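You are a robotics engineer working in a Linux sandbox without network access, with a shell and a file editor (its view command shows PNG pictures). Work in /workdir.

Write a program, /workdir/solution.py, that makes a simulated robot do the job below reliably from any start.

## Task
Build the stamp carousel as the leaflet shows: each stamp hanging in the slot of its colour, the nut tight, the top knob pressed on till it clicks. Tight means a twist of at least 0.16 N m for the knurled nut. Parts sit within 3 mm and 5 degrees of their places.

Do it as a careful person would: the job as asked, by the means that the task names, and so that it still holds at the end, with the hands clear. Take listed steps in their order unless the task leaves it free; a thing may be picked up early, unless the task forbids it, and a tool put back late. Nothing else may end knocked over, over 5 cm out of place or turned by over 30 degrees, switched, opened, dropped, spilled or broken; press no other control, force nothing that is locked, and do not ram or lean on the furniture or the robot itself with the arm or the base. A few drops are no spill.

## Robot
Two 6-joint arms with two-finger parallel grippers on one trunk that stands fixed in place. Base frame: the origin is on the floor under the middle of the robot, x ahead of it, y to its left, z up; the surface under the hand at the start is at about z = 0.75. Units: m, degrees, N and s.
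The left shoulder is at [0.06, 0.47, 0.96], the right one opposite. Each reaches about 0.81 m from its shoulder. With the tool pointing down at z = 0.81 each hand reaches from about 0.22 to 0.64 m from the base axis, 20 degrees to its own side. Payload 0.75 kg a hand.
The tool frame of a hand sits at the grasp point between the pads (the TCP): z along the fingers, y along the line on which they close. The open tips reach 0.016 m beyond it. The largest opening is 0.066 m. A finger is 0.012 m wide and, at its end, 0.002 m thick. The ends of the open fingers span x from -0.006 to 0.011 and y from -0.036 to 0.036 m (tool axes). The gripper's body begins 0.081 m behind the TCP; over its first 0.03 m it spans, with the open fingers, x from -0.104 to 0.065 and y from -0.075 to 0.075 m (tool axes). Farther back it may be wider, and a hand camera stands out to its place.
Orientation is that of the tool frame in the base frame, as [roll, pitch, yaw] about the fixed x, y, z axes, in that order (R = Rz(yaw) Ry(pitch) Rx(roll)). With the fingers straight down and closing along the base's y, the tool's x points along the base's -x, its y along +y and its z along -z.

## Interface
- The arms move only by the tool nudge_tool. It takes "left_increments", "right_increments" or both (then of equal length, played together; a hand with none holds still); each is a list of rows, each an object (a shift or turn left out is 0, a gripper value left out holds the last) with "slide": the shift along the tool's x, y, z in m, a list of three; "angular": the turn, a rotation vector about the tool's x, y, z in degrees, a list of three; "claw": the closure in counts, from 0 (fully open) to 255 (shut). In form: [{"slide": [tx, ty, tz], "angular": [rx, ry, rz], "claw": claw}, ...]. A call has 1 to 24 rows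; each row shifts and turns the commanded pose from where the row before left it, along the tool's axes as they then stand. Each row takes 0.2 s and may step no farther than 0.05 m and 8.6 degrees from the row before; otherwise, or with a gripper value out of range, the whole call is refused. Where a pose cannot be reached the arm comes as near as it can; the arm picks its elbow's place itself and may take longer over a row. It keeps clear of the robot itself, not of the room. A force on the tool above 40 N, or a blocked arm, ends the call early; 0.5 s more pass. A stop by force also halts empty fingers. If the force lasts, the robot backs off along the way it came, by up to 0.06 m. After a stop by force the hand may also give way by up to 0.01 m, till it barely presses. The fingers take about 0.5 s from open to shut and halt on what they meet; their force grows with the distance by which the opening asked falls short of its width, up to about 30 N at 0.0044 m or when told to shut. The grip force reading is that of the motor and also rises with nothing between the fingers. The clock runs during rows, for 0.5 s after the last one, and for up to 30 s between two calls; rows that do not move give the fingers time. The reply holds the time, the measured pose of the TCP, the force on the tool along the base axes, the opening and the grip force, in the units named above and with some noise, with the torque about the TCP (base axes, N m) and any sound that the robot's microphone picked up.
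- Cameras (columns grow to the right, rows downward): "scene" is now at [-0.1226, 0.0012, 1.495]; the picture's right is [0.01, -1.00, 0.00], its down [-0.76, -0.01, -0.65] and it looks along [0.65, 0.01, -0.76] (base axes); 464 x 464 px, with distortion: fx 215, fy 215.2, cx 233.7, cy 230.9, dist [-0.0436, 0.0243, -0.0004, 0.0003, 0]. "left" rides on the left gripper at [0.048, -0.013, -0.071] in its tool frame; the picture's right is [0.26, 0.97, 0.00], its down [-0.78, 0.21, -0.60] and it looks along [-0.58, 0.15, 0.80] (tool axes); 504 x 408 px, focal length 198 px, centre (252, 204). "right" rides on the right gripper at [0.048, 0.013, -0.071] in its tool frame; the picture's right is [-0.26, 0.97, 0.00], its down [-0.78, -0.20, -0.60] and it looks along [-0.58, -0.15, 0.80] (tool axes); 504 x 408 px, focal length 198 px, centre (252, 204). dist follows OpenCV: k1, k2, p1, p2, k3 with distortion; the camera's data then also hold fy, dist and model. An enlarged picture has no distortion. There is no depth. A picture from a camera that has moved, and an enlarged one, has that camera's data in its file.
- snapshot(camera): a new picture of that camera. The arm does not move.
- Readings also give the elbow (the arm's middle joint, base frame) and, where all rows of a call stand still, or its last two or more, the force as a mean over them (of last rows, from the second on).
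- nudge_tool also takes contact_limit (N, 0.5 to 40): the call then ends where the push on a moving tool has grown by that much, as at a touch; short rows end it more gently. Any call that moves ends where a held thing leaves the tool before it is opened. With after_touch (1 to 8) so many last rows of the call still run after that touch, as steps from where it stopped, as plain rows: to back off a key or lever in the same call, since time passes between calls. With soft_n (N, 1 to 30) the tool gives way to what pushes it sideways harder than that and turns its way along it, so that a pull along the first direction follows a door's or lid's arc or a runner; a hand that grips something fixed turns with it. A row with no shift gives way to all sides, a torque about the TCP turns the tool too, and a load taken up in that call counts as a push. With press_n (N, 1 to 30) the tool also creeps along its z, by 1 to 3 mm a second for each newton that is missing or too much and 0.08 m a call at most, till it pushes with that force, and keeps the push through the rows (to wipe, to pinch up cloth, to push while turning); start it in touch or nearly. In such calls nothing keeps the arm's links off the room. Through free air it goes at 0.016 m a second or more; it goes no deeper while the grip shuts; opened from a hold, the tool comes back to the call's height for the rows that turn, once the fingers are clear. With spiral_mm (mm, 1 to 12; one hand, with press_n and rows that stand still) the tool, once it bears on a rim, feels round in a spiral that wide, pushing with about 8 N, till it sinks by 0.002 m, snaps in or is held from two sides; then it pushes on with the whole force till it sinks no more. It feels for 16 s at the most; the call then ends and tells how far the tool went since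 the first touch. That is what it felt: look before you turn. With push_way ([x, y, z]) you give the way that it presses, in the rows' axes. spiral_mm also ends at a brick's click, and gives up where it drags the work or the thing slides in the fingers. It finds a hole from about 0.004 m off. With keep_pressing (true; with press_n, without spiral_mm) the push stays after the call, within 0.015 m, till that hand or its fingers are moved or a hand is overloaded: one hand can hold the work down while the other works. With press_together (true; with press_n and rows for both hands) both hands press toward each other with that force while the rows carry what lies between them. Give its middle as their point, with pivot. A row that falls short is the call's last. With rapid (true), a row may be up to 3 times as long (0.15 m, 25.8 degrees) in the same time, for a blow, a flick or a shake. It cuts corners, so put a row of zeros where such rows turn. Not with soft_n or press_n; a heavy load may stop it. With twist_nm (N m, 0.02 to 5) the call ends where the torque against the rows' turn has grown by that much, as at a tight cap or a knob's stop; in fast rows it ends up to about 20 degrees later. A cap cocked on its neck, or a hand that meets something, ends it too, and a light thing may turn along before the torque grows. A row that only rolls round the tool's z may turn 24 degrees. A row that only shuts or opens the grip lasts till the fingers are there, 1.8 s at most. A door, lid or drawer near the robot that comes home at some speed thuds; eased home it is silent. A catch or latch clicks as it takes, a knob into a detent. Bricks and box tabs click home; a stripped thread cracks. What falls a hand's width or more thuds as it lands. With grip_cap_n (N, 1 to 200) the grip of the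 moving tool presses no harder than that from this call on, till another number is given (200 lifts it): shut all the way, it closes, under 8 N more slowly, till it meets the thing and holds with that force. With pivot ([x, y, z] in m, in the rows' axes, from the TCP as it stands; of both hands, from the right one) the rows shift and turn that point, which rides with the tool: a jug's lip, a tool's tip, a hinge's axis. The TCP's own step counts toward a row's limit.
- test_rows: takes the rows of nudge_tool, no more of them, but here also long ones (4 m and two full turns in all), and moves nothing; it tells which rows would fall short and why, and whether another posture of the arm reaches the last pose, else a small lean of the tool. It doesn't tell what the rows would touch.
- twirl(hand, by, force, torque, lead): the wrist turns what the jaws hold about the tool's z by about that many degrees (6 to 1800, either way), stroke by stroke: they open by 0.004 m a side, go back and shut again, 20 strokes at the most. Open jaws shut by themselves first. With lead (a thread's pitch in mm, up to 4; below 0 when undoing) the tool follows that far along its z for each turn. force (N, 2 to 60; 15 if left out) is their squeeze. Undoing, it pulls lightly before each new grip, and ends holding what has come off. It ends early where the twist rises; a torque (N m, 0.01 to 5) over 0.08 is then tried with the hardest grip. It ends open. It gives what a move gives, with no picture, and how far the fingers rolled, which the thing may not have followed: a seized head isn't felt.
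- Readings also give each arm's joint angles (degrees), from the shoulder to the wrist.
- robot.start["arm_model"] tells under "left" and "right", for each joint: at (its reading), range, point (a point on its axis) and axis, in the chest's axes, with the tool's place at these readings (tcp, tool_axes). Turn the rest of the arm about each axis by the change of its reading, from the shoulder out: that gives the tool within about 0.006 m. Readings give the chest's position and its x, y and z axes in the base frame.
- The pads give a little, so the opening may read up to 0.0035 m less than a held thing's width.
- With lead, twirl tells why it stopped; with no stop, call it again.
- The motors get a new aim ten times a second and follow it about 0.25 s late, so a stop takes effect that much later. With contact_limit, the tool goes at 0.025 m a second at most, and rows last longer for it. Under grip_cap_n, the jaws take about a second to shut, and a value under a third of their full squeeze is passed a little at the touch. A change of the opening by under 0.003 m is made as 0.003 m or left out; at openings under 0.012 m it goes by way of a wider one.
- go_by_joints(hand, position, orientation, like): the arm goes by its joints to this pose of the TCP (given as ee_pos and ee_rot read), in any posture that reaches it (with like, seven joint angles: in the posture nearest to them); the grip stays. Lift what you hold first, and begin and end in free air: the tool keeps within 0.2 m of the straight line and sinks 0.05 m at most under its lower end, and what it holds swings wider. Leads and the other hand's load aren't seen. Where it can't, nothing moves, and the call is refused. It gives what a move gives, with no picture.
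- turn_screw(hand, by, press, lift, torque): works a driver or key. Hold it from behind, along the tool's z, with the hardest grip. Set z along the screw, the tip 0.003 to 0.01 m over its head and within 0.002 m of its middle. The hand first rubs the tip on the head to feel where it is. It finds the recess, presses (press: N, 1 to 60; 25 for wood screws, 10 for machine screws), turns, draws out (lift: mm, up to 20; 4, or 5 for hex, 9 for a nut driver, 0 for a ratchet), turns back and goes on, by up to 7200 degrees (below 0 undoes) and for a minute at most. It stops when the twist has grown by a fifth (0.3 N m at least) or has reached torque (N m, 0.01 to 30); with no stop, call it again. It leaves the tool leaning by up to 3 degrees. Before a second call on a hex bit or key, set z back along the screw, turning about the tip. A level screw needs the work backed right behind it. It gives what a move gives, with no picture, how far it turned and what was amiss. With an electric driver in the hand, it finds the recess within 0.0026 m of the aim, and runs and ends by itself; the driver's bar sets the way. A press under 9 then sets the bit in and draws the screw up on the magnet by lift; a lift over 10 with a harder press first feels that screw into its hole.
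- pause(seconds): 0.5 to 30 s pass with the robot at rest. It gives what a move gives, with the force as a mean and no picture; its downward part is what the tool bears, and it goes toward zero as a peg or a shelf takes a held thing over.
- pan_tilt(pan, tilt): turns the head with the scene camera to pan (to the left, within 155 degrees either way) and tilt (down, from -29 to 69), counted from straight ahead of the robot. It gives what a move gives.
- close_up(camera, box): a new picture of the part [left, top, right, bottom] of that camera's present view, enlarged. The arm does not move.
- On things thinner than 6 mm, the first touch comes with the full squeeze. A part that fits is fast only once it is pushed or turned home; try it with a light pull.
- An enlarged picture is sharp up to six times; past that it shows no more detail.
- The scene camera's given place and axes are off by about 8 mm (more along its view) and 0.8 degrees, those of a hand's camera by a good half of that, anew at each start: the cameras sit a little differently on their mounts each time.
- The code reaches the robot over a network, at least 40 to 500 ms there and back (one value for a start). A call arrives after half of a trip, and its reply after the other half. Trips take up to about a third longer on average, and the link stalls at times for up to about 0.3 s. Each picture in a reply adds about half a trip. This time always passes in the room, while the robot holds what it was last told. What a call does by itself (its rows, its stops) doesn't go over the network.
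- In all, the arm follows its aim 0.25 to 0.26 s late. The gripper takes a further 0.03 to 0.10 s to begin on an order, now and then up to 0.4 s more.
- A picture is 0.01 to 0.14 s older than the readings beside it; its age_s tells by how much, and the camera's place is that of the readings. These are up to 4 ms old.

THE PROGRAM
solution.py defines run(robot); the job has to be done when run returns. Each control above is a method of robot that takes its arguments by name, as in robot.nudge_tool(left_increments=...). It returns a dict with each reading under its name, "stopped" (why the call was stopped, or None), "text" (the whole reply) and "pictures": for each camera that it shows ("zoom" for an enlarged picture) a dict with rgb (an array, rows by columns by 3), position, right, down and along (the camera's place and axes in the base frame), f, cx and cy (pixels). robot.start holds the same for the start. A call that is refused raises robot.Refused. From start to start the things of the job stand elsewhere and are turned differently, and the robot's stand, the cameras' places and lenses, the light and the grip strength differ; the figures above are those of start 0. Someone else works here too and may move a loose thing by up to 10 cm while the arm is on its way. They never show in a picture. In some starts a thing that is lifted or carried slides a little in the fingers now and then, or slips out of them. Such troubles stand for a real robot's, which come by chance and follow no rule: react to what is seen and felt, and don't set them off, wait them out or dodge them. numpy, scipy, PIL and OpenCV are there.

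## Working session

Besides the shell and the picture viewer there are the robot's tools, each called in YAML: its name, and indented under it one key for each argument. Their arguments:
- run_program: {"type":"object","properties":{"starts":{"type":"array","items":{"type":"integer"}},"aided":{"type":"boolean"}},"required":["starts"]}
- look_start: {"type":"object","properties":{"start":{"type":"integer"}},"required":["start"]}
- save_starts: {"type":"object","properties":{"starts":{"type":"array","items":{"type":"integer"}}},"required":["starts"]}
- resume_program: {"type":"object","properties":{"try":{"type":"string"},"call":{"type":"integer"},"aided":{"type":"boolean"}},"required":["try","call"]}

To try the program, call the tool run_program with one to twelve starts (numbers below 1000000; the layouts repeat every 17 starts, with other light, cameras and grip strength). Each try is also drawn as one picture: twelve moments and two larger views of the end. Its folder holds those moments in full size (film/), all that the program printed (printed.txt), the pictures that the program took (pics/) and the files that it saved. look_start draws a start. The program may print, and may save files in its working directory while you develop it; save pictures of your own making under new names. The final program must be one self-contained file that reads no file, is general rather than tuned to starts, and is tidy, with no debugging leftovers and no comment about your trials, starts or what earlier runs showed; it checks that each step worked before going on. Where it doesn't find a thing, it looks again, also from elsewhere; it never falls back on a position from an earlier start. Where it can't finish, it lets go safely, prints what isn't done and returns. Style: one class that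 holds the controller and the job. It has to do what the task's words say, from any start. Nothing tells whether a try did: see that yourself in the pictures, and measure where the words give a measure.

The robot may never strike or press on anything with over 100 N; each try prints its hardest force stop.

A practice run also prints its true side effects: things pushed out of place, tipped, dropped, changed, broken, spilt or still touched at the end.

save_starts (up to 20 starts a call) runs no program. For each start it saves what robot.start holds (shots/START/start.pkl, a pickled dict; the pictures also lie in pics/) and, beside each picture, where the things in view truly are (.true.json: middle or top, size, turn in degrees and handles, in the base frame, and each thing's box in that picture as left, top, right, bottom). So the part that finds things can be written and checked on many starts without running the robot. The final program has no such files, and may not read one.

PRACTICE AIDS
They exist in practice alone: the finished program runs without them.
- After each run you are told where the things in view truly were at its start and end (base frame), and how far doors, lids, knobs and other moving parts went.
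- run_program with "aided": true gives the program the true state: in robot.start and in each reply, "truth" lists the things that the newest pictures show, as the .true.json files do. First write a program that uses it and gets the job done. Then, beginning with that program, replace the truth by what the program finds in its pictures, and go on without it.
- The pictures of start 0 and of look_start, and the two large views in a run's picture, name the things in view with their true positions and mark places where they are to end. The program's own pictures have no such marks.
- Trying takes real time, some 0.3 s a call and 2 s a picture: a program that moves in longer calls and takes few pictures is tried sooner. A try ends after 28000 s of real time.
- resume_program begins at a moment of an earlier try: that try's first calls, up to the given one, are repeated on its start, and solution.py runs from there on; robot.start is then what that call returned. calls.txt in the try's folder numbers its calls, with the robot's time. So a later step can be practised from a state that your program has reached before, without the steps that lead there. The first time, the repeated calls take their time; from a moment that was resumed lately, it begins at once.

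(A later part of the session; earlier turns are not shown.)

```bash
cd /workdir; ls dev/src; wc -l dev/src/*; cat dev/build.py; cat dev/e9.py; cat dev/e11.py; ls runs | tail -20
```

```text
00_head.py
10_kin.py
20_motion.py
30_vision.py
40_calib.py
50_survey.py
60_handle.py
70_job.py
   117 dev/src/00_head.py
    99 dev/src/10_kin.py
   304 dev/src/20_motion.py
   381 dev/src/30_vision.py
    93 dev/src/40_calib.py
   334 dev/src/50_survey.py
   306 dev/src/60_handle.py
   446 dev/src/70_job.py
  2080 total
import glob,sys
def source(): return ''.join(open(f).read() for f in sorted(glob.glob('/workdir/dev/src/[0-9]*.py')))
def load():
    open('/workdir/dev/core.py','w').write(source()); sys.path.insert(0,'/workdir/dev'); import core; return core
if __name__=='__main__':
    s=source()
    if len(sys.argv)>1: s+='\n'+open('/workdir/dev/harness.py').read()+'\n'+open(sys.argv[1]).read()
    compile(s,'solution.py','exec'); open('/workdir/solution.py','w').write(s); print(len(s.splitlines()),'lines')
def run(robot): main(robot)
def drops(J,names,seed):
    rng=np.random.default_rng(seed)
    def drop(name):
        J.ready(name); t=J.things[name]; arm=J.nearer(t.position); tilt=J.tilt_for(arm,t.kind,t.position+UP*.03)
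        spot=J.free_spot(t,rng.uniform(-.25,.15),[(arm,20)])
        J.pick(arm,name,tilt)
        pose=J.pose(arm,spot+UP*.03,J.tilted(arm.held,tilt+38),rng.uniform(-50,50)); J.travel(arm,J.within_reach(arm,pose))
        log('DROP',name,spot/MM); J.open_to(arm,J.OPENING); J.call('pause',seconds=1)
    def stand(name):
        J.ready(name); f=J.inspect(J.things[name]); log('STANDS',name,f is not None and J.is_upright(f))
        if f is None or not J.is_upright(f): J.lose(J.things[name])
    for name in names:
        try:
            J.done=1; J.attempt(drop,name,2); J.recover(); J.attempt(stand,name,4)
        except J.troubles: log('FAILED',name)
def run(robot):
    J=begin(robot)
    try:
        J.attempt(J.prepare,'parts',2); J.done=1; d=np.hypot(*(J.things['foot'].position-J.left.shoulder)[:2]); log('cwd',_os.getcwd(),d)
        if d<.53: drops(J,['red','long sleeve','black','short sleeve','white','knob'],int(d*1e4))
        else: J.work()
    except Exception: log('CRASH',_tb.format_exc()); print('CRASH',_tb.format_exc()[-300:])
    J.save('end'); _overlay(J,J.look(J.head,J.tip()-UP*.08,.11),[],'end')
037_start120
037_start121
037_start123
037_start124
037_start126
037_start127
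038_start129
038_start130
038_start132
038_start133
039_start134
039_start135
039_start136
039_start137
039_start139
039_start140
039_start141
039_start143
039_start145
039_start148
```

```bash
cd /workdir; cat dev/src/00_head* dev/src/10_kin* dev/src/20_motion*
```

```text
"""Builds the stamp carousel with two soft arms, guided by their cameras.

The cameras and arms are calibrated against the parts first. Every part is then
found by fitting its outline to the pictures, picked up, checked in the hand,
put in its place and checked there.
"""
from itertools import product
from types import SimpleNamespace as Record

import cv2
import numpy as np
from scipy.optimize import linear_sum_assignment
from scipy.spatial.transform import Rotation

MM = 1e-3
DEG = np.pi / 180
UP = np.array([0.0, 0.0, 1.0])


class StampCarousel:
    """The controller of the robot and the job."""

    # Heights of the desk and of a tray's floor and rim; a tray's wall, its half size and its pegs, in its own axes.
    DESK, TRAY, RIM = 0.750, 0.755, 0.764
    WALL = 4 * MM
    TRAY_SIZE = np.array([104, 164]) * MM
    PEGS = np.array([(55, -95, 0), (1, -95, 0)]) * MM
    # The robot's own base, and the heights at which a hand passes over the parts and over what stands behind them.
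    BASE_FRONT, BASE_TOP = 0.165, 0.89
    ABOVE_PARTS, ABOVE_CLUTTER = 0.805, 0.845
    # The hand: its full opening, its play around a part, its length from the wrist, and a tilt that is still easy.
    OPENING, PLAY, HAND = 0.066, 0.014, 0.2
    EASY_TILT = 28
    # The arm: the wrist's longest and shortest way from the shoulder, the least bends, the joints' N m per radian.
    STRETCH, FOLDED = 0.58, 0.21
    STRAIGHT_ELBOW, STRAIGHT_WRIST = 24 * DEG, 28 * DEG
    STIFFNESS = np.array([43, 265, 227, 10, 37, 10])
    # Round parts in mm: the convex bodies that they are turned from, and circles on these, all as (radius, height).
    CAP = [(11, -17.8), (11, -2.1), (10.7, -1.05), (9.95, -0.3), (8.9, 0)]
    HUB = [(15, 6), (15, 19.6)]
    PARTS = {
        "stamp": ([[(12.6, 0), (14, 2), (14, 10.4), (13.6, 11.4), (12.8, 11.9)], [(4.25, 16), (4.25, 34)],
                   [(radius, height + 52) for radius, height in CAP]], [(5.3, 52)]),
        "cap": ([CAP], [(6.5, 0)]),
        "dot": ([], [(7, 0)]),
        "short sleeve": ([[(9, 0), (9, 36)]], [(4.6, 36), (4.6, 0)]),
        "long sleeve": ([[(9, 0), (9, 50)]], [(4.6, 50), (4.6, 0)]),
        "washer": ([[(12, 0), (12, 8.6)]], [(4.6, 8.6)]),
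        "nut": ([[(14.8, 4), (14.8, 14)], [(7, 0), (7, 4)]], [(4.5, 13.8), (4.3, 0)]),
        "knob": ([[(8, 0), (12, 4), (13, 15), (11, 22), (5.8, 25.4), (0.5, 26)]], [(4.3, 0)]),
        "foot": ([[(61, 0), (61, 7.5)], [(4, 18), (4, 177.7)]], []),
        "post": ([[(3.9, -14), (3.9, -1.2), (2.9, 0)]], [(2.9, 0)]),
        "large disc": ([HUB], [(4.5, 19.6)]),
        "small disc": ([HUB], [(4.5, 19.6)]),
        "large disc rim": ([HUB], [(4.5, 19.6), (75, 6)]),
        "small disc rim": ([HUB], [(4.5, 19.6), (60, 6)]),
    }
    # The circle (radius, height) on which a part shows its colour.
    PAINT = {"stamp": (8.3, 52), "cap": (8.3, 0), "dot": (3.5, 0), "short sleeve": (7, 36), "long sleeve": (7, 50),
             "washer": (8.3, 8.6), "nut": (10, 14), "knob": (8, 23)}
    # A usual reading of the white of a stamp's label, and colours in per cent of it.
    WHITE = np.array([190, 188, 180])
    COLOURS = {
        "red": (70, 25, 23), "orange": (91, 55, 28), "yellow": (93, 81, 26), "green": (29, 53, 31),
        "blue": (24, 36, 69), "purple": (45, 32, 62), "pink": (88, 58, 71), "teal": (23, 56, 58),
        "white": (92, 92, 92), "brown": (42, 30, 24), "gray": (53, 55, 57), "black": (22, 22, 23),
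        "short sleeve": (65, 66, 70), "long sleeve": (65, 66, 70), "washer": (100, 100, 100),
        "nut": (58, 46, 20), "knob": (22, 22, 24),
    }
    # The width at which a part is held and how far the fingertips go below its top, in mm.
    GRIPS = {"stamp": (22, 14), "short sleeve": (18, 16), "long sleeve": (18, 18), "washer": (24, 6.5),
             "nut": (29.5, 9.5), "knob": (26, 19), "large disc": (30, 11.5), "small disc": (30, 11.5)}
    # Leans in degrees at which a part that is not upright comes to rest.
    FALLEN = {"stamp": (94, 180), "short sleeve": (90,), "long sleeve": (90,), "washer": (90,), "nut": (90, 180),
              "knob": (90, 150)}
    REVERSIBLE = ("short sleeve", "long sleeve", "washer")
    SQUAT = ("washer", "nut", "knob")
    STACK = ("short sleeve", "large disc", "long sleeve", "small disc", "washer", "nut", "knob")
    # Radii in mm of a disc's rim, of the seats in its slots and of the ring of dots, the dots' own
    # radius, and the slots' colours, anticlockwise from above.
    DISCS = {
        "large disc": Record(rim=75, seat=60, ring=39.5, dot=7.4,
                             colours=("red", "orange", "yellow", "green", "blue", "purple")),
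        "small disc": Record(rim=60, seat=45, ring=26, dot=6.5,
                             colours=("pink", "teal", "white", "brown", "gray", "black")),
    }
    # The pitch and length of the post's thread in mm, and the rise in twist, in N m, that makes the nut tight.
    PITCH, THREAD, TIGHT = 1.25, 10, 0.2
    # How high over its seat a stamp is slid in, and a part on the post may look and still be down.
    LIFT, DOWN = 6.2 * MM, 9 * MM
    # In mm: the fingertips beyond the TCP, the foot's dome, a disc's plate, a stamp's shoulder and half a slot.
    TIPS, DOME, PLATE, SHOULDER, SLOT = 18.5, 18, 6, 34, 5.2
    # A finger as half spaces (normal in the tool's axes, bound in mm), y counted from its inner face.
    FINGER = np.array([(0, -1, 0, -0.3), (0, 0, 1, 18.5), (1, 0, 0.36, 16), (-1, 0, 0.36, 12), (0, 1, 0.27, 8),
                       (0, 0, -1, 55)])

    def __init__(self, robot):
        self.robot = robot
        self.troubles = (RuntimeError, ValueError, LookupError, cv2.error, robot.Refused)
        self.state = robot.start
        self.things = {}
        self.studied = []
        self.shapes = {kind: self.make_shape(kind) for kind in self.PARTS}
        self.shapes["tray"] = self.make_tray()
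        self.trays, self.pegs = [], []
        self.head = Record(name="scene", errors=np.zeros(6),
                           spread=np.r_[[10 * MM] * 3, [1 * DEG] * 3])
        self.head.lens = self.make_view(self.head, robot.start["pictures"]["scene"])
        self.arms = [self.make_arm(name) for name in ("left", "right")]
        self.left, self.right = self.arms
        self.survey = []
        self.failed_grasps = []
        self.twists = []
        self.clicked = False
        self.stock = None
        self.back = 0.5
        self.done = 0

    # ------------------------------------------------------------------ kinematics

    @staticmethod
    def spin(vector):
        return cv2.Rodrigues(np.asarray(vector, float))[0]

    @staticmethod
    def angle_of(matrix):
        return cv2.Rodrigues(np.ascontiguousarray(matrix))[0].ravel()

    @staticmethod
    def unit(vectors):
        return vectors / np.maximum(np.linalg.norm(vectors, axis=-1, keepdims=True), 1e-12)

    @staticmethod
    def frame(columns):
        u, _, vt = np.linalg.svd(np.array(columns, float).T)
        return u @ vt

    @staticmethod
    def cross(a, b):
        first, second = [1, 2, 0], [2, 0, 1]
        return a[..., first] * b[..., second] - a[..., second] * b[..., first]

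    def make_arm(self, name):
        """An arm's six moving joints, its camera and, still at zero, its errors."""
        start = self.robot.start
        model, chest = start["arm_model"][name], np.array(start["chest position"])
        joints = [0, 1, 3, 4, 5, 6]
        arm = Record(
            name=name, joints=joints, held=None, command=None, droop=np.zeros(6), trips=0,
            zero=np.radians(model["at"])[joints], limits=np.radians(model["range"])[joints],
            points=np.array(model["point"])[joints] + chest, axes=self.unit(np.array(model["axis"])[joints]),
            tcp=np.array(model["tcp"]) + chest, tool=self.frame(model["tool_axes"]),
            # Joint offsets, bending of three joints under their load, shift and turn of the camera.
            errors=np.zeros(15),
            spread=np.r_[[2 * DEG] * 6, [0.1 * DEG, 0.2 * DEG, 1 * DEG], [4 * MM] * 3, [0.5 * DEG] * 3])
        arm.shoulder = arm.points[1]
        self.read(arm)
        position, rotation = self.reading(arm)
        picture = start["pictures"][name]
        arm.mount = (rotation.T @ (picture["position"] - position),
                     rotation.T @ self.frame([picture[key] for key in ("right", "down", "along")]))
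        arm.lens = self.make_view(arm, picture)
        return arm

    def chain(self, arm, q):
        """The tool's pose at these joint angles, with each joint's axis and a point on it."""
        rotation, shift = np.eye(3), np.zeros(3)
        axes, points = np.empty((6, 3)), np.empty((6, 3))
        for j in range(6):
            axes[j], points[j] = rotation @ arm.axes[j], rotation @ arm.points[j] + shift
            rotation = rotation @ self.spin(arm.axes[j] * (q[j] - arm.zero[j]))
            shift = points[j] - rotation @ arm.points[j]
        return rotation @ arm.tcp + shift, rotation @ arm.tool, axes, points

    def jacobian(self, point, axes, points):
        return np.vstack([self.cross(axes, point - points).T, axes.T])

    def load(self, arm, q):
        """The torque of the arm's weight on each joint, in N m."""
        _, rotation, axes, points = self.chain(arm, q)
        weights = np.array([7.85, 7.36, 8.34])
        centres = np.array([0.3 * points[1] + 0.7 * points[2], (points[2] + points[4]) / 2,
                            points[4] + 0.08 * rotation[:, 2]])
        torque = np.zeros(6)
        for first, j in enumerate((1, 2, 4)):
            lever = weights[first:] @ (centres[first:] - points[j])
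            torque[j] = lever[0] * axes[j, 1] - lever[1] * axes[j, 0]
        return torque

    def bend(self, arm, q):
        """How far each link truly lies from its motor's reading."""
        offset = arm.errors[:6].copy()
        offset[[1, 2, 4]] += arm.errors[6:9] * self.load(arm, q)[[1, 2, 4]]
        return offset

    def tool(self, arm, q=None):
        """The calibrated pose of the tool."""
        q = arm.q if q is None else q
        return self.chain(arm, q + self.bend(arm, q))[:2]

    def reading(self, arm):
        return (np.array(self.state[arm.name + "_ee_pos"]),
                Rotation.from_euler("xyz", self.state[arm.name + "_ee_rot"], degrees=True).as_matrix())

    def joints_at(self, arm, position, rotation, near):
        """Joint angles close to near that match a pose of the readings."""
        now, turned, axes, points = self.chain(arm, near)
        weight = np.repeat([1 / (0.1 * MM), 1 / (0.04 * DEG)], 3)
        system = self.jacobian(now, axes, points) * weight[:, None]
        miss = np.r_[position - now, self.angle_of(rotation @ turned.T)] * weight
        return near + np.linalg.solve(system.T @ system + np.eye(6) / (0.15 * DEG) ** 2, system.T @ miss)

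    def read(self, arm):
        coarse = np.radians(self.state[arm.name + "_joint angles"])[arm.joints]
        arm.q = self.joints_at(arm, *self.reading(arm), coarse)
        arm.width = self.state[arm.name + "_width"]

    # ------------------------------------------------------------------ motion

    def call(self, control, **arguments):
        """Uses one of the robot's controls, and keeps track of the arms, of what they hold and of clicks."""
        self.state = getattr(self.robot, control)(**arguments)
        self.clicked |= any(sound in str(self.state.get("heard")) for sound in ("snap", "click"))
        for arm in self.arms:
            self.read(arm)
            if arm.held:
                position, rotation = self.tool(arm)
                arm.held.thing.position = position + rotation @ arm.held.point
                arm.held.thing.rotation = rotation @ arm.held.rotation
        return self.state

    @staticmethod
    def bare(tilt, reach=0.0):
        """The hold of an empty hand: a point on the tool's axis, and up in the tool's axes at this tilt."""
        return Record(point=np.array([0, 0, reach]), up=-np.array([np.sin(tilt * DEG), 0, np.cos(tilt * DEG)]))

    def pose(self, arm, point, hold, turn=0.0):
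        """The pose that has the hold upright at the point, the tool facing away from the shoulder but for turn."""
        side = self.unit(np.array([0, 1.0, 0]) - hold.up[1] * hold.up)
        bearing = np.arctan2(*(point - arm.shoulder)[1::-1]) + turn * DEG
        rotation = self.spin(UP * bearing) @ np.array([self.cross(side, hold.up), side, hold.up])
        return Record(point=np.array(point, float), rotation=rotation, local=hold.point)

    def to_wrist(self, arm, pose):
        """The way from the shoulder to the wrist in this pose."""
        return pose.point - pose.rotation @ (pose.local + UP * self.HAND) - arm.shoulder

    def stretch(self, arm, pose):
        return np.linalg.norm(self.to_wrist(arm, pose))

    def within_reach(self, arm, pose, slack=8 * MM):
        """The pose, drawn toward the shoulder as far as is needed to reach it."""
        wrist = self.to_wrist(arm, pose)
        beyond = np.hypot(*wrist[:2]) - np.sqrt(max((self.STRETCH + slack - 1e-6) ** 2 - wrist[2] ** 2, 0))
        return Record(point=pose.point - max(beyond, 0) * self.unit(wrist * [1, 1, 0]),
                      rotation=pose.rotation, local=pose.local)

    def solve(self, arm, pose, q):
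        """Joint readings for a pose.

        Its turn about the vertical gives way to keep the forearm's roll small, and its lean at the wrist's stop.
        """
        weight = 1 / np.array([0.1 * MM] * 3 + [0.1 * DEG, 0.1 * DEG, 8 * DEG])
        roll = np.eye(6)[3] / (20 * DEG) ** 2
        for _ in range(15):
            true = q + self.bend(arm, q)
            position, rotation, axes, points = self.chain(arm, true)
            point = position + rotation @ pose.local
            lean = self.cross(rotation @ pose.rotation[2], UP)
            miss = np.r_[pose.point - point, lean[:2], self.angle_of(pose.rotation @ rotation.T)[2]] * weight
            system = self.jacobian(point, axes, points) * weight[:, None]
            beyond = q[4] - arm.limits[4, 1] + 2 * DEG
            stop = np.eye(6)[4] * (beyond > 0) / (0.02 * DEG) ** 2
            step = np.linalg.solve(system.T @ system + np.diag(roll + stop + 1),
                                   system.T @ miss - roll * true - stop * beyond)
            q = np.clip(q + step * min(1, 0.3 / np.abs(step).max()), *arm.limits.T)
            q[2] = max(q[2], self.STRAIGHT_ELBOW)
            if np.abs(step).max() < 0.03 * DEG:
                break
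        return q

    def comfortable(self, arm, pose):
        """Whether the arm reaches the pose with neither its elbow nor its wrist close to straight."""
        if self.stretch(arm, pose) > self.STRETCH:
            return False
        bearing = np.arctan2(*(pose.point - arm.shoulder)[1::-1])
        q = self.solve(arm, pose, np.radians([0, 20, 90, 0, 70, 0]) + np.eye(6)[0] * self.heading(arm, bearing))
        inside = np.all(np.abs(q - arm.limits.mean(axis=1)) < np.ptp(arm.limits, axis=1) / 2 - 3 * DEG)
        return inside and q[4] > self.STRAIGHT_WRIST and abs(q[3]) < 55 * DEG and q[1] > -50 * DEG

    @staticmethod
    def heading(arm, bearing):
        """The first joint's reading that points the arm this way."""
        return arm.zero[0] + (bearing - np.arctan2(*(arm.tcp - arm.shoulder)[1::-1])) * np.sign(arm.axes[0, 2])

    def present(self, arm, local):
        position, rotation = self.tool(arm)
        return Record(point=position + rotation @ local, rotation=rotation, local=local)

    def between(self, arm, first, last, pace):
        """Poses from after the first to the last, at most pace apart, on an arc about the shoulder."""
        ends, down = [], np.diag([-1.0, 1, -1])
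        for pose in (first, last):
            x, y, z = pose.point - arm.shoulder
            bearing = np.arctan2(y, x)
            turn = self.angle_of(self.spin(-UP * bearing) @ pose.rotation @ down)
            ends.append(np.r_[bearing, np.hypot(x, y), z, turn])
        change, poses = ends[1] - ends[0], []
        count = int(max(np.linalg.norm(last.point - first.point) / pace,
                        (np.linalg.norm(change[3:]) + abs(change[0])) / (pace * 200 * DEG))) + 1
        for share in np.arange(1, count + 1) / count:
            bearing, radius, z, *turn = ends[0] + share * change
            poses.append(self.within_reach(arm, Record(
                point=arm.shoulder + [radius * np.cos(bearing), radius * np.sin(bearing), z],
                rotation=self.spin(UP * bearing) @ self.spin(turn) @ down, local=last.local)))
        return poses

    def lead(self, arm, q, way):
        """The command that brings the joints to q against their sag and, going this way, their friction."""
        load = self.load(arm, q)
        sag = np.array([0, -0.12 - 0.17 * load[1], -0.1 * load[2], 0, -0.35 * load[4], 0])
        friction = np.array([0.11, 0.5 + 0.087 * abs(load[1]), 0.38, 0.1, 0.15, 0.1])
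        return q + (sag + friction * way) * DEG + arm.droop

    def send(self, arm, commands, rest=2, **options):
        """Plays joint commands as rows, rounded as the robot rounds them so that its commanded pose stays known."""
        rows, ends = [], []
        position, rotation = arm.command
        for q in commands:
            goal, turned = self.chain(arm, q)[:2]
            count = int(max(np.linalg.norm(goal - position) / 0.048,
                            np.linalg.norm(self.angle_of(rotation.T @ turned)) / (8.3 * DEG))) + 1
            for left in range(count, 0, -1):
                slide = np.round(rotation.T @ (goal - position) / left, 4)
                angular = np.round(self.angle_of(rotation.T @ turned) / DEG / left, 2)
                rows.append({"slide": slide.tolist(), "angular": angular.tolist()})
                position, rotation = position + rotation @ slide, rotation @ self.spin(angular * DEG)
                ends.append((position, rotation))
        rows += [{"slide": [0, 0, 0]}] * rest
        ends += [(position, rotation)] * rest
        for first in range(0, len(rows), 24):
            reply = self.call("nudge_tool", **{arm.name + "_increments": rows[first:first + 24]}, **options)
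            arm.command = ends[:first + 24][-1]
            if reply["stopped"] or "out of reach" in reply["text"]:
                self.anchor(arm)
                raise RuntimeError(f"the {arm.name} arm stopped: {reply['stopped'] or 'out of reach'}")

    def follow(self, arm, poses, rest=2, push=0.0, **options):
        """Moves through the poses, taking up each joint's friction as it reverses and pushing down with push N."""
        q, held_at, commands = arm.q, arm.q, []
        for pose in poses:
            pose = self.within_reach(arm, pose, 0.012)
            q = self.solve(arm, pose, q)
            position, rotation = self.tool(arm, q)
            if np.linalg.norm(position + rotation @ pose.local - pose.point) > 8 * MM:
                raise RuntimeError(f"the {arm.name} arm cannot take a pose")
            way = np.clip((q - held_at) / (0.05 * DEG), -1, 1)
            give = -push * self.jacobian(pose.point, *self.chain(arm, q + self.bend(arm, q))[2:])[2] / self.STIFFNESS
            if not commands and len(poses) > 1:
                commands.append(self.lead(arm, arm.q, 0.9 * way) + give)
            held_at = np.where(np.abs(way) == 1, q, held_at)
            commands.append(self.lead(arm, q, way) + give)
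        self.send(arm, commands, rest, **options)
        return q

    def miss(self, arm, pose):
        return pose.point - self.present(arm, pose.local).point

    def settle(self, arm, pose, tolerance):
        """Corrects the pose until it is met within the tolerance, in mm sideways and in height."""
        extra = np.zeros(3)
        for _ in range(6):
            miss = self.miss(arm, pose)
            if np.hypot(*miss[:2]) < tolerance[0] * MM and abs(miss[2]) < tolerance[1] * MM:
                return
            if np.linalg.norm(miss) > 9 * MM:
                raise RuntimeError(f"the {arm.name} arm does not get to its place")
            extra = 0.7 * extra + 0.4 * np.clip(miss, -3 * MM, 3 * MM)
            self.follow(arm, [self.shifted(pose, share * (extra + miss) - miss) for share in (0.3, 0.6, 0.85, 1)])

    def move(self, arm, pose, pace=0.008, tolerance=None, **options):
        """Goes straight to a pose nearby, pace metres a row."""
        self.follow(arm, self.between(arm, self.present(arm, pose.local), pose, pace), **options)
        if tolerance:
            self.settle(arm, pose, tolerance)

    @staticmethod
    def shifted(pose, shift):
        return Record(point=pose.point + shift, rotation=pose.rotation, local=pose.local)

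    def anchor(self, arm):
        """Gives the arm a known commanded pose where it stands."""
        for q in (self.lead(arm, arm.q, 0), arm.q):
            position, rotation = self.chain(arm, q)[:2]
            position, angles = position.round(4), Rotation.from_matrix(rotation).as_euler("xyz", degrees=True).round(1)
            arm.command = position, Rotation.from_euler("xyz", angles, degrees=True).as_matrix()
            try:
                self.call("go_by_joints", hand=arm.name, position=position.tolist(), orientation=angles.tolist(),
                          like=np.degrees(np.insert(q, 2, 0)).tolist())
                return
            except self.robot.Refused:
                continue

    def open_to(self, arm, width):
        """Sets the opening of the fingers; 0 shuts them with their full force."""
        claw = 255 if width == 0 else int(np.clip(252 * (1 - width / self.OPENING), 0, 252))
        reply = self.call("nudge_tool", **{arm.name + "_increments": [{"claw": claw}, {"claw": claw}]})
        if reply["stopped"]:
            self.anchor(arm)

    # ------------------------------------------------------------------ keeping clear

    def hull(self, arm, width):
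        """Points on the gripper, in the tool's axes."""
        x, y, z = arm.mount[0] + arm.errors[-6:-3]
        boxes = [((-27, 30), (-75, 75), (-115, -81)), ((-25, 25), (-30, 30), (-165, -115)),
                 ((-104, -55), (-22, 22), (-142, -100)), ((-55, -25), (-15, 15), (-135, -108)),
                 ((x / MM - 10, x / MM + 19), (y / MM - 13, y / MM + 13), (z / MM - 25, z / MM + 7))]
        for side in (-1, 1):
            for level in (self.TIPS, 8, 0, -10, -20, -30, -40, -50, -65):
                depth = max(level, -50)
                boxes.append(((-11.5 + 0.36 * depth, 15.5 - 0.36 * depth),
                              sorted(side * (width / 2 / MM + np.array([0, 7 - 0.27 * depth]))), (level, level)))
        lines = [[np.linspace(low, high, int(np.ceil((high - low) / (5 if box[2][0] > 0 else 14.5))) + 1)
                  for low, high in box] for box in boxes]
        return np.vstack([np.stack(np.meshgrid(*each), axis=-1).reshape(-1, 3) for each in lines]) * MM

    def cylinders(self, thing):
        """Upright cylinders (x, y, radius, top) around a part."""
        radius, bottom, top = self.shapes[thing.kind].bulk.T
        axis = thing.rotation[:, 2]
        middle = thing.position + np.outer((bottom + top) / 2, axis)
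        half, lean = (top - bottom) / 2, np.hypot(*axis[:2])
        return np.c_[middle[:, :2], radius + half * lean, middle[:, 2] + half * abs(axis[2]) + radius * lean]

    def obstacles(self, skip=None):
        """The cylinders around the pegs and all parts that no hand holds."""
        return np.vstack([np.zeros((0, 4)), *self.pegs, *(self.cylinders(thing) for name, thing in self.things.items()
                                                          if name != skip and thing.place not in ("hand", "lost"))])

    def off_trays(self, points):
        """How far points lie outside the trays, seen from above; below zero inside."""
        return np.min([np.ones(points.shape[:-1])] + [
            (np.abs((points - tray.position) @ tray.rotation[:, :2]) - self.TRAY_SIZE).max(axis=-1)
            for tray in self.trays], axis=0)

    def level_at(self, points):
        return np.where(self.off_trays(points) < 0, self.TRAY, self.DESK)

    def gaps(self, points, cylinders):
        """How far points lie from each of the cylinders and, last, from the trays' rims, seen from above."""
        return np.c_[np.hypot(points[:, :1] - cylinders[:, 0], points[:, 1:2] - cylinders[:, 1]) - cylinders[:, 2],
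                     np.abs(self.off_trays(points) + self.WALL / 2) - self.WALL / 2]

    def clearance(self, poses, points, cylinders, floor=0.0):
        """The least distance between points of the tool, in any of these poses, and the cylinders, rims or floor.

        The gripper's housing also has to clear the robot's base and whatever stands behind the trays.
        """
        least, housing = 1.0, points[:, 2] < -0.098
        for pose in poses:
            world = pose.point + (points - pose.local) @ pose.rotation.T
            near = cylinders[np.hypot(*(cylinders[:, :2] - pose.point[:2]).T) < cylinders[:, 2] + 0.3]
            aside, above = self.gaps(world, near), world[:, 2:] - np.r_[near[:, 3], self.RIM]
            gaps = np.hypot(np.maximum(aside, 0), np.maximum(above, 0)) + np.minimum(np.maximum(3 * aside, above), 0)
            x, _, z = world[housing].T
            least = min(least, gaps.min(), world[:, 2].min() - floor,
                        np.maximum(self.back - x, z - self.ABOVE_CLUTTER).min(),
                        np.maximum(x - self.BASE_FRONT, z - self.BASE_TOP).min())
        return least

    def skin(self, kind):
        """Points on the top and bottom faces of the cylinders around a part, in its own axes."""
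        return np.vstack([self.circle(radius, height, 8 * MM)[0] for outer, *heights in self.shapes[kind].bulk
                          for radius in np.arange(outer, 0, -10 * MM) for height in heights])

    def carried(self, arm):
        """Points on the gripper and on what it holds."""
        points, held = self.hull(arm, arm.width), arm.held
        return np.vstack([points, held.point + self.skin(held.thing.kind) @ held.rotation.T]) if held else points

    def travel(self, arm, goal, margin=0.014, parking=False):
        """Goes to a pose anywhere: up, across and down, no higher than is needed to keep clear of the parts.

        How far the joints end from their aims teaches how much this arm droops.
        """
        if not parking:
            self.park(self.other(arm))
        start = self.present(arm, goal.local)
        points, cylinders = self.carried(arm), self.obstacles()
        ends = min(self.clearance([start, goal], points, cylinders) - 2 * MM, margin)
        best = None
        for height in np.arange(max(start.point[2], goal.point[2]), 1.15, 0.015).tolist() or [1.15]:
            tops = [self.within_reach(arm, Record(point=np.r_[pose.point[:2], height], rotation=pose.rotation,
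                                                  local=goal.local)) for pose in (start, goal)]
            across = self.between(arm, *tops, 0.012)
            room = min(self.clearance(across, points, cylinders, self.ABOVE_PARTS) - margin,
                       self.clearance(self.between(arm, tops[1], goal, 0.012), points, cylinders) - ends)
            if best is None or room > best[0] + MM:
                best = room, tops
            if room >= 0:
                break
        first, second = best[1]
        poses = []
        for origin, target, pace in ((start, first, 0.022), (first, second, 0.032), (second, goal, 0.02)):
            if np.linalg.norm(target.point - origin.point) > MM or target is second:
                poses += self.between(arm, origin, target, pace) + [target]
        aim = self.follow(arm, poses[:-1])
        if not parking:
            arm.trips += 1
            arm.droop += np.clip(aim - arm.q, -0.7 * DEG, 0.7 * DEG) / min(arm.trips + 2, 25)

    def park(self, arm):
        """Moves the hand beside its shoulder, out of the way of the other hand and of the scene camera."""
        spot = arm.shoulder + [0.24, 0.1 * arm.shoulder[1], 0.06]
        if np.linalg.norm(self.tool(arm)[0] - spot) > 0.03:
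            self.travel(arm, self.pose(arm, spot, self.bare(0)), margin=0.03, parking=True)

    def other(self, arm):
        return self.right if arm is self.left else self.left
```

```bash
cd /workdir; cat dev/src/60_handle*
```

```text
    # ------------------------------------------------------------------ taking and setting down

    def grip(self, kind, tilt):
        """The hold in which the part's axis is so many degrees off the tool's."""
        depth, up = self.GRIPS[kind][1] * MM, self.bare(tilt).up
        pad = np.array([2.5 * MM, 0, self.TIPS * MM - depth / 2])
        lowest = ((np.array([[-5, 0, self.TIPS], [9, 0, self.TIPS]]) * MM - pad) @ up).min()
        top = lowest + depth if abs(tilt) < 45 else depth / 2
        return Record(point=pad + up * (top - self.shapes[kind].height), up=up)

    def tilted(self, hold, tilt):
        """The hold's point with the tool at this tilt, however the part then leans."""
        return Record(point=hold.point, up=self.bare(tilt).up)

    def tilt_for(self, arm, kind, point, least=0, turn=0):
        """The least tilt at which the arm can hold a part at this point."""
        tilt = least
        while tilt < 59 and self.stretch(arm, self.pose(arm, point, self.grip(kind, tilt), turn)) > self.STRETCH:
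            tilt += 1
        return tilt

    def grasp_room(self, arm, thing, pose):
        """How far the hand and the forearm stay from the other parts and the trays as the hand comes down and shuts."""
        width, cylinders = self.GRIPS[thing.kind][0] * MM, self.obstacles(thing.name)
        if thing.place not in ("post", "slot"):
            cylinders = np.vstack([cylinders, np.r_[self.tip()[:2], 0.012, self.tip()[2] + 5 * MM]])
        points = self.hull(arm, width + self.PLAY)
        forearm = -UP * self.HAND - np.outer(np.linspace(0, 0.3, 12), self.to_wrist(arm, pose) @ pose.rotation)
        return min(self.clearance([pose, self.shifted(pose, UP * 0.04)], points, cylinders),
                   self.clearance([pose], self.hull(arm, width + self.PLAY / 3), cylinders),
                   self.clearance([pose], points[points[:, 2] < -0.045], cylinders[:0], self.TRAY + 2 * MM),
                   self.clearance([pose], forearm, cylinders) - 0.03)

    def hindrance(self, arm, thing, pose):
        """What speaks against a grasp: too little room, and that one like it has failed at this place."""
        room = self.grasp_room(arm, thing, pose) / MM
        angles = [np.linalg.norm(self.angle_of(pose.rotation @ failed.rotation.T)) for failed in self.failed_grasps
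                  if np.linalg.norm(failed.point - pose.point) < 0.025]
        return (max(8 - room, 0) / 3) ** 2 + 3 * max(-room, 0) + sum(max(5 - angle / (9 * DEG), 0) for angle in angles)

    @staticmethod
    def cheapest(options, extra):
        """The option with the least cost, counting an extra that is worked out only where it matters, or None."""
        least, best = np.inf, None
        for option in sorted(options, key=lambda option: option.cost):
            if option.cost > least - 0.05:
                break
            total = option.cost + extra(option)
            if total < least:
                least, best = total, option
        return best

    def roughness(self, view, spots):
        """How much the picture changes from one of a grid of spots to the next; zero where they are out of sight."""
        image = cv2.remap(cv2.GaussianBlur(view.rgb.astype(np.float32), (0, 0), 1.2),
                          self.project(view, spots).astype(np.float32), None, cv2.INTER_LINEAR,
                          borderMode=cv2.BORDER_REPLICATE)
        image = np.log(cv2.GaussianBlur(image, (0, 0), 1) + 10)
        return np.linalg.norm([cv2.Sobel(image, cv2.CV_32F, k, 1 - k) / 8 for k in (0, 1)], axis=(0, 3))

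    def best_grasp(self, arm, thing, least):
        """The tilt, of no less than least, and the pose that give the fingers most room at an upright part.

        A squat part may also be taken higher up or off the middle of the pads, to keep them off a tray's rim.
        """
        options, depth = [], self.GRIPS[thing.kind][1]
        for turn in range(-90, 91, 15):
            tilt = self.tilt_for(arm, thing.kind, thing.position + UP * 0.03, least, turn)
            pose = self.pose(arm, thing.position, self.grip(thing.kind, tilt), turn)
            ahead, offsets = self.cross(pose.rotation[:, 1], UP), [(0, 0)]
            if thing.kind in self.SQUAT and thing.place == "desk":
                offsets = product([0, 2.5, 5] + [-2.5, -5] * (tilt < 12), (0, 0.25))
            options += [Record(turn=turn, tilt=tilt, cost=abs(turn) / 90 + tilt / 12 + (shift / 4) ** 2 + 10 * rise,
                               centred=pose, pose=self.shifted(pose, (ahead * shift + UP * rise * depth) * MM))
                        for shift, rise in offsets]
        return self.cheapest(options, lambda option: np.inf if option.turn and not self.comfortable(arm, option.centred)
                             else self.hindrance(arm, thing, option.pose))

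    @staticmethod
    def lose(thing):
        thing.place = "lost"
        raise RuntimeError(f"the {thing.name} is not where it was")

    def pick(self, arm, name, tilt, lift=0.02):
        """Looks at an upright part from above and takes it, at no less than this tilt."""
        thing = self.things[name]
        width, depth = np.array(self.GRIPS[thing.kind]) * MM
        pose, planned = self.best_grasp(arm, thing, tilt).pose, thing.position
        self.open_to(arm, width + self.PLAY)
        self.travel(arm, self.within_reach(arm, self.shifted(pose, UP * (depth + 0.03))))
        view = self.close_look(arm, thing, 0.02 if thing.kind in self.SQUAT else 8 * MM)
        thing = self.things[name] = self.confirm([view], thing) or self.lose(thing)
        if thing.kind == "stamp":
            self.check_colour(view, thing)
            thing.position, thing.rotation = self.shoulder_of(thing) - UP * self.SHOULDER * MM, np.eye(3)
        elif thing.kind in ("nut", "knob"):
            other = self.recognise([view], thing)
            leans = other.rotation[2, 2] < np.cos(15 * DEG)
            if leans and self.explained([view], other) > self.explained([view], thing) + 20:
                self.lose(thing)
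        self.failed_grasps.append(pose)
        self.grasp(arm, thing, self.shifted(pose, thing.position - planned), lift)
        self.failed_grasps.pop()

    def check_colour(self, view, stamp):
        """Makes sure that a stamp has the colour it was taken for; if not, it trades names with the one that has."""
        name, true = stamp.name, self.true_colour([view], stamp)
        if true != name and stamp.place != "slot":
            self.things[name], self.things[true] = self.things[true], stamp
            self.things[name].name, stamp.name = name, true
            raise RuntimeError(f"the stamp that was taken for {name} is {true}")

    def grips(self, arm, thing):
        return -6 * MM < arm.width - self.GRIPS[thing.kind][0] * MM < 2 * MM

    def hold_on(self, arm, thing):
        """How the thing sits in fingers that have just shut on it and so have it in their middle."""
        position, rotation = self.tool(arm)
        point, turned = (thing.position - position) @ rotation, rotation.T @ thing.rotation
        point[1] = -turned[1, 2] * self.shapes[thing.kind].height / 2 * (thing.kind in self.SQUAT)
        return Record(thing=thing, point=point, rotation=turned, up=turned[:, 2])

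    def grasp(self, arm, thing, pose, lift=0.02):
        """Lowers the open hand to the pose, shuts it on the thing, lifts it and measures how it sits."""
        width, depth = np.array(self.GRIPS[thing.kind]) * MM
        above = self.shifted(pose, UP * (depth + 4 * MM))
        self.move(arm, above, tolerance=(1.5, 3))
        self.move(arm, pose, pace=5 * MM)
        if self.miss(arm, pose)[2] > -5 * MM:
            self.settle(arm, pose, (0.9, 1.5))
        if self.miss(arm, pose)[2] > -3 * MM:
            self.open_to(arm, 0)
        if not self.grips(arm, thing):
            self.open_to(arm, width + self.PLAY)
            self.move(arm, above)
            raise RuntimeError(f"the fingers do not get hold of the {thing.name}")
        thing.place, arm.held = "hand", self.hold_on(arm, thing)
        self.move(arm, self.shifted(self.present(arm, arm.held.point), UP * lift), pace=5 * MM)
        self.measure_hold(arm, needed=False)

    def measure_hold(self, arm, needed=True):
        """Checks that the hand holds its part, and finds how the part sits in the fingers."""
        held, thing = arm.held, arm.held.thing
        if not self.grips(arm, thing):
            raise RuntimeError(f"the {thing.name} is not in the hand")
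        view = self.close_look(arm, thing)
        position, rotation = view.tool
        level = rotation @ np.array([self.cross(np.eye(3)[1], held.up), [0, 1, 0], held.up]).T
        trials = []
        for drop, lean in product((0, -3, 3, 6, 10), (0, 6, -6, 12, -12, 18, -18, 24, -24)):
            guess, top = self.moved(thing, -UP * drop * MM), 2 * (self.middle(thing) - thing.position)
            swing = self.spin(level[:, 1] * lean * DEG)
            guess.position, guess.rotation = guess.position + top - swing @ top, swing @ guess.rotation
            guess = self.search([view], guess, 3 * MM if trials else MM, yaws=self.yaws(thing, 14))
            trials.append(self.fit([view], guess, (3, 2, 3), (1, 4, 3 * (thing.kind in self.DISCS)),
                                   (2, 1.2, 0.7, 0.5, 0.5), level))
            if trials[0].quality > 0.66:
                break
        found = self.likeliest([view], trials)
        if found.quality > 0.35:
            thing.position, thing.rotation = found.position, found.rotation
            held.point, held.rotation = (found.position - position) @ rotation, rotation.T @ found.rotation
            held.up = held.rotation[:, 2]
        elif needed:
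            raise RuntimeError(f"the {thing.name} does not sit right in the hand")
        return found

    def release(self, arm, place, rise):
        """Stops pressing, opens the fingers and lifts the hand by rise."""
        thing, local = arm.held.thing, arm.held.point
        self.follow(arm, [self.present(arm, local)], rest=1)
        thing.place, arm.held = place, None
        self.open_to(arm, self.GRIPS[thing.kind][0] * MM + self.PLAY)
        self.move(arm, self.within_reach(arm, self.shifted(self.present(arm, local), UP * rise)), pace=0.01)

    def put_down(self, arm, spot, tilt=None):
        """Sets the held part down at a spot: upright, or as it leans with the tool at this tilt."""
        thing = arm.held.thing

        def lowered(height):
            pose = self.pose(arm, spot, arm.held if tilt is None else self.tilted(arm.held, tilt))
            lowest = ((self.carried(arm) - pose.local) @ pose.rotation[2]).min()
            return self.shifted(pose, UP * (height - spot[2] - lowest))

        self.travel(arm, lowered(self.RIM + 0.006))
        self.measure_hold(arm, needed=False)
        self.move(arm, lowered(spot[2] - 1.5 * MM), pace=4 * MM)
        self.release(arm, "desk" if tilt is None else "lost", self.GRIPS[thing.kind][1] * MM + 0.02)
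        if tilt is None:
            thing.position[2], thing.rotation = spot[2], self.upright(thing.rotation)

    def upright(self, rotation):
        return self.spin(UP * np.arctan2(rotation[1, 0], rotation[0, 0]))

    def free_spot(self, thing, side, uses):
        """A flat, empty spot in front of the foot, about side to the left, that suits these arms and tilts."""
        def hindrance(option):
            total = 0
            for arm, tilt in uses:
                tilt = self.tilt_for(arm, thing.kind, option.spot + UP * 0.03, tilt) if tilt >= 0 else tilt
                pose = self.pose(arm, option.spot, self.grip(thing.kind, tilt))
                cramped = max(0.012 - self.grasp_room(arm, thing, pose), 0) / MM
                total += cramped + 20 * (self.stretch(arm, pose) > self.STRETCH)
            return total

        for arm in self.arms:
            self.park(arm)
        foot, step, radius = self.things["foot"].position, 2 * MM, self.shapes[thing.kind].radius
        centre = np.array([foot[0] - 0.05, side, self.DESK + 2 * MM])
        spots = centre + self.grid(0.19, step)
        size = 2 * int((radius + 0.014) / step) + 1
        rough = cv2.dilate(self.roughness(self.look(self.head, centre, 0.2), spots),
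                           cv2.getStructuringElement(cv2.MORPH_ELLIPSE, (size, size)))
        spots, rough = spots[::6, ::6].reshape(-1, 3), rough[::6, ::6].ravel()
        spots[:, 2] = self.level_at(spots)
        crowded = self.gaps(spots, self.obstacles(thing.name)).min(axis=1) < radius + 0.015
        outside = (np.abs(spots[:, 0] - centre[0]) > 0.11) | (np.abs(spots[:, 1] - foot[1] + 0.07) > 0.5)
        cost = rough / 0.04 + 100 * (crowded | outside) + np.abs(spots[:, 1] - side) / 0.4
        cost += 5 * (np.hypot(*(spots - foot)[:, :2].T) < 0.12 + radius)
        for arm, tilt in uses:
            reach, wrist = np.hypot(*(spots - arm.shoulder)[:, :2].T), self.HAND * np.sin(tilt * DEG)
            cost += np.maximum(reach - (0.57 if tilt >= 0 else 0.52 + wrist), 0) / (0.05 if tilt >= 0 else 0.02)
            cost += np.maximum(self.FOLDED + wrist - reach, 0) / 0.01
        return self.cheapest([Record(cost=cost[k], spot=spots[k]) for k in np.argsort(cost)[:300]], hindrance).spot

    def fallen_grasps(self, arm, thing):
        """Ways to take a part that leans or lies, each with the tool's tilt at which it is then set down.

        If that cannot bring it upright, it is laid on its side in line with the arm. A squat part in a
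        cramped place may be taken askew, which only serves to get it out of there.
        """
        axis, middle = thing.rotation[:, 2], self.middle(thing)
        points = self.hull(arm, self.GRIPS[thing.kind][0] * MM + self.PLAY)
        lean, floor = np.degrees(np.arccos(np.clip(axis[2], -1, 1))), self.level_at(middle) + 1.5 * MM
        facing = np.angle(complex(*axis[:2]) / complex(*(thing.position - arm.shoulder)[:2]), deg=True)
        ways = [(sign, turn, askew) for sign, turn in ((1, facing), (-1, facing - np.copysign(180, facing)))
                for askew in ((0, 20, -20, 40, -40, 60, -60) if thing.kind in self.SQUAT else (0,))]
        if lean >= 170:
            ways = product((1, -1), range(-60, 91, 30), (0,))
        for (sign, turn, askew), tilt in product(ways, range(-35, 51, 5)):
            skew = tilt + sign * lean
            ending = np.clip(skew, -35, 45 + 280 * self.shapes[thing.kind].height)
            cost = abs(skew - 10) + abs(turn + askew) / 10 + min(abs(skew - ending), 16) + 1.5 * abs(askew)
            cost += 10 * (arm is not self.nearer(thing.position))
            endings = [ending]
            if abs(skew - ending) > 16:
                endings, cost = [np.clip(skew - np.copysign(90, skew), -35, 45), -35 if skew > 0 else 45], cost + 20
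            base = middle + self.spin(UP * askew * DEG) @ (thing.position - middle)
            pose = self.pose(arm, base, self.tilted(self.grip(thing.kind, skew), tilt), turn + askew)
            rise = max(floor - pose.point[2] - ((points - pose.local) @ pose.rotation[2]).min(), 0)
            for aside in (0, 3, -3, 6, -6, 9, -9) if abs(turn + askew) < 160 and rise < 5 * MM else ():
                yield Record(arm=arm, thing=thing, endings=endings, cost=cost / 10 + (aside / 5) ** 2,
                             pose=self.shifted(pose, UP * rise + pose.rotation[:, 1] * aside * MM))

    def stand_up(self, name):
        """Takes a part that leans or lies and sets it down upright, or else so that this can be done next."""
        thing = self.things[name]
        ends = [thing, self.flipped(thing)] if thing.kind in self.REVERSIBLE else [thing]
        options = [option for arm, end in product(self.arms, ends) for option in self.fallen_grasps(arm, end)]
        best = self.cheapest(options, lambda option: self.hindrance(option.arm, thing, option.pose)
                             if self.comfortable(option.arm, option.pose) else np.inf)
        if best is None:
            raise RuntimeError(f"the {name} lies out of reach")
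        arm = best.arm
        spot = self.free_spot(thing, 0.6 * arm.shoulder[1], [(arm, int(tilt)) for tilt in best.endings])
        self.failed_grasps.append(best.pose)
        self.open_to(arm, self.GRIPS[thing.kind][0] * MM + self.PLAY)
        self.travel(arm, self.within_reach(arm, self.shifted(best.pose, UP * 0.045)))
        found = self.things[name] = self.confirm([self.close_look(arm, thing)], best.thing, tilt=3) or self.lose(thing)
        self.grasp(arm, found, self.shifted(best.pose, (self.middle(found) - self.middle(thing)) * [1, 1, 0]))
        self.failed_grasps.pop()
        self.put_down(arm, spot, best.endings[0])

    def ready(self, name):
        """Makes sure that a loose part's place is known and that it stands upright."""
        for _ in range(5):
            if self.things[name].place == "lost":
                self.find(name)
            if self.is_upright(self.things[name]):
                return
            self.stand_up(name)
        raise RuntimeError(f"the {name} does not stay upright")

    def is_easy(self, arm, thing, least):
        """Whether this arm can well take a thing from where it stands, at a tilt of no less than least."""
        best = self.best_grasp(arm, thing, least)
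        return best.tilt <= max(least, self.EASY_TILT) and self.grasp_room(arm, thing, best.pose) > 2 * MM

    def shift_aside(self, name, taker, tilt):
        """Moves a part to a free spot, where the taker can get it at this tilt."""
        self.ready(name)
        thing = self.things[name]
        giver = taker if self.is_easy(taker, thing, 0) else self.nearer(thing.position)
        carry = self.best_grasp(giver, thing, 0).tilt
        side = 0.5 * taker.shoulder[1] if giver is taker else min(self.things["foot"].position[1] / 2, 0.04)
        spot = self.free_spot(thing, side, [(giver, carry), (taker, tilt)])
        self.pick(giver, name, self.tilt_for(giver, thing.kind, spot + UP * 0.03, carry))
        self.put_down(giver, spot)

    def fetch(self, arm, name, tilt):
        """Gets a part into this hand, at no less than this tilt, if need be by way of a spot on the desk."""
        self.ready(name)
        if not self.is_easy(arm, self.things[name], tilt):
            self.shift_aside(name, arm, tilt)
        self.pick(arm, name, tilt)
```

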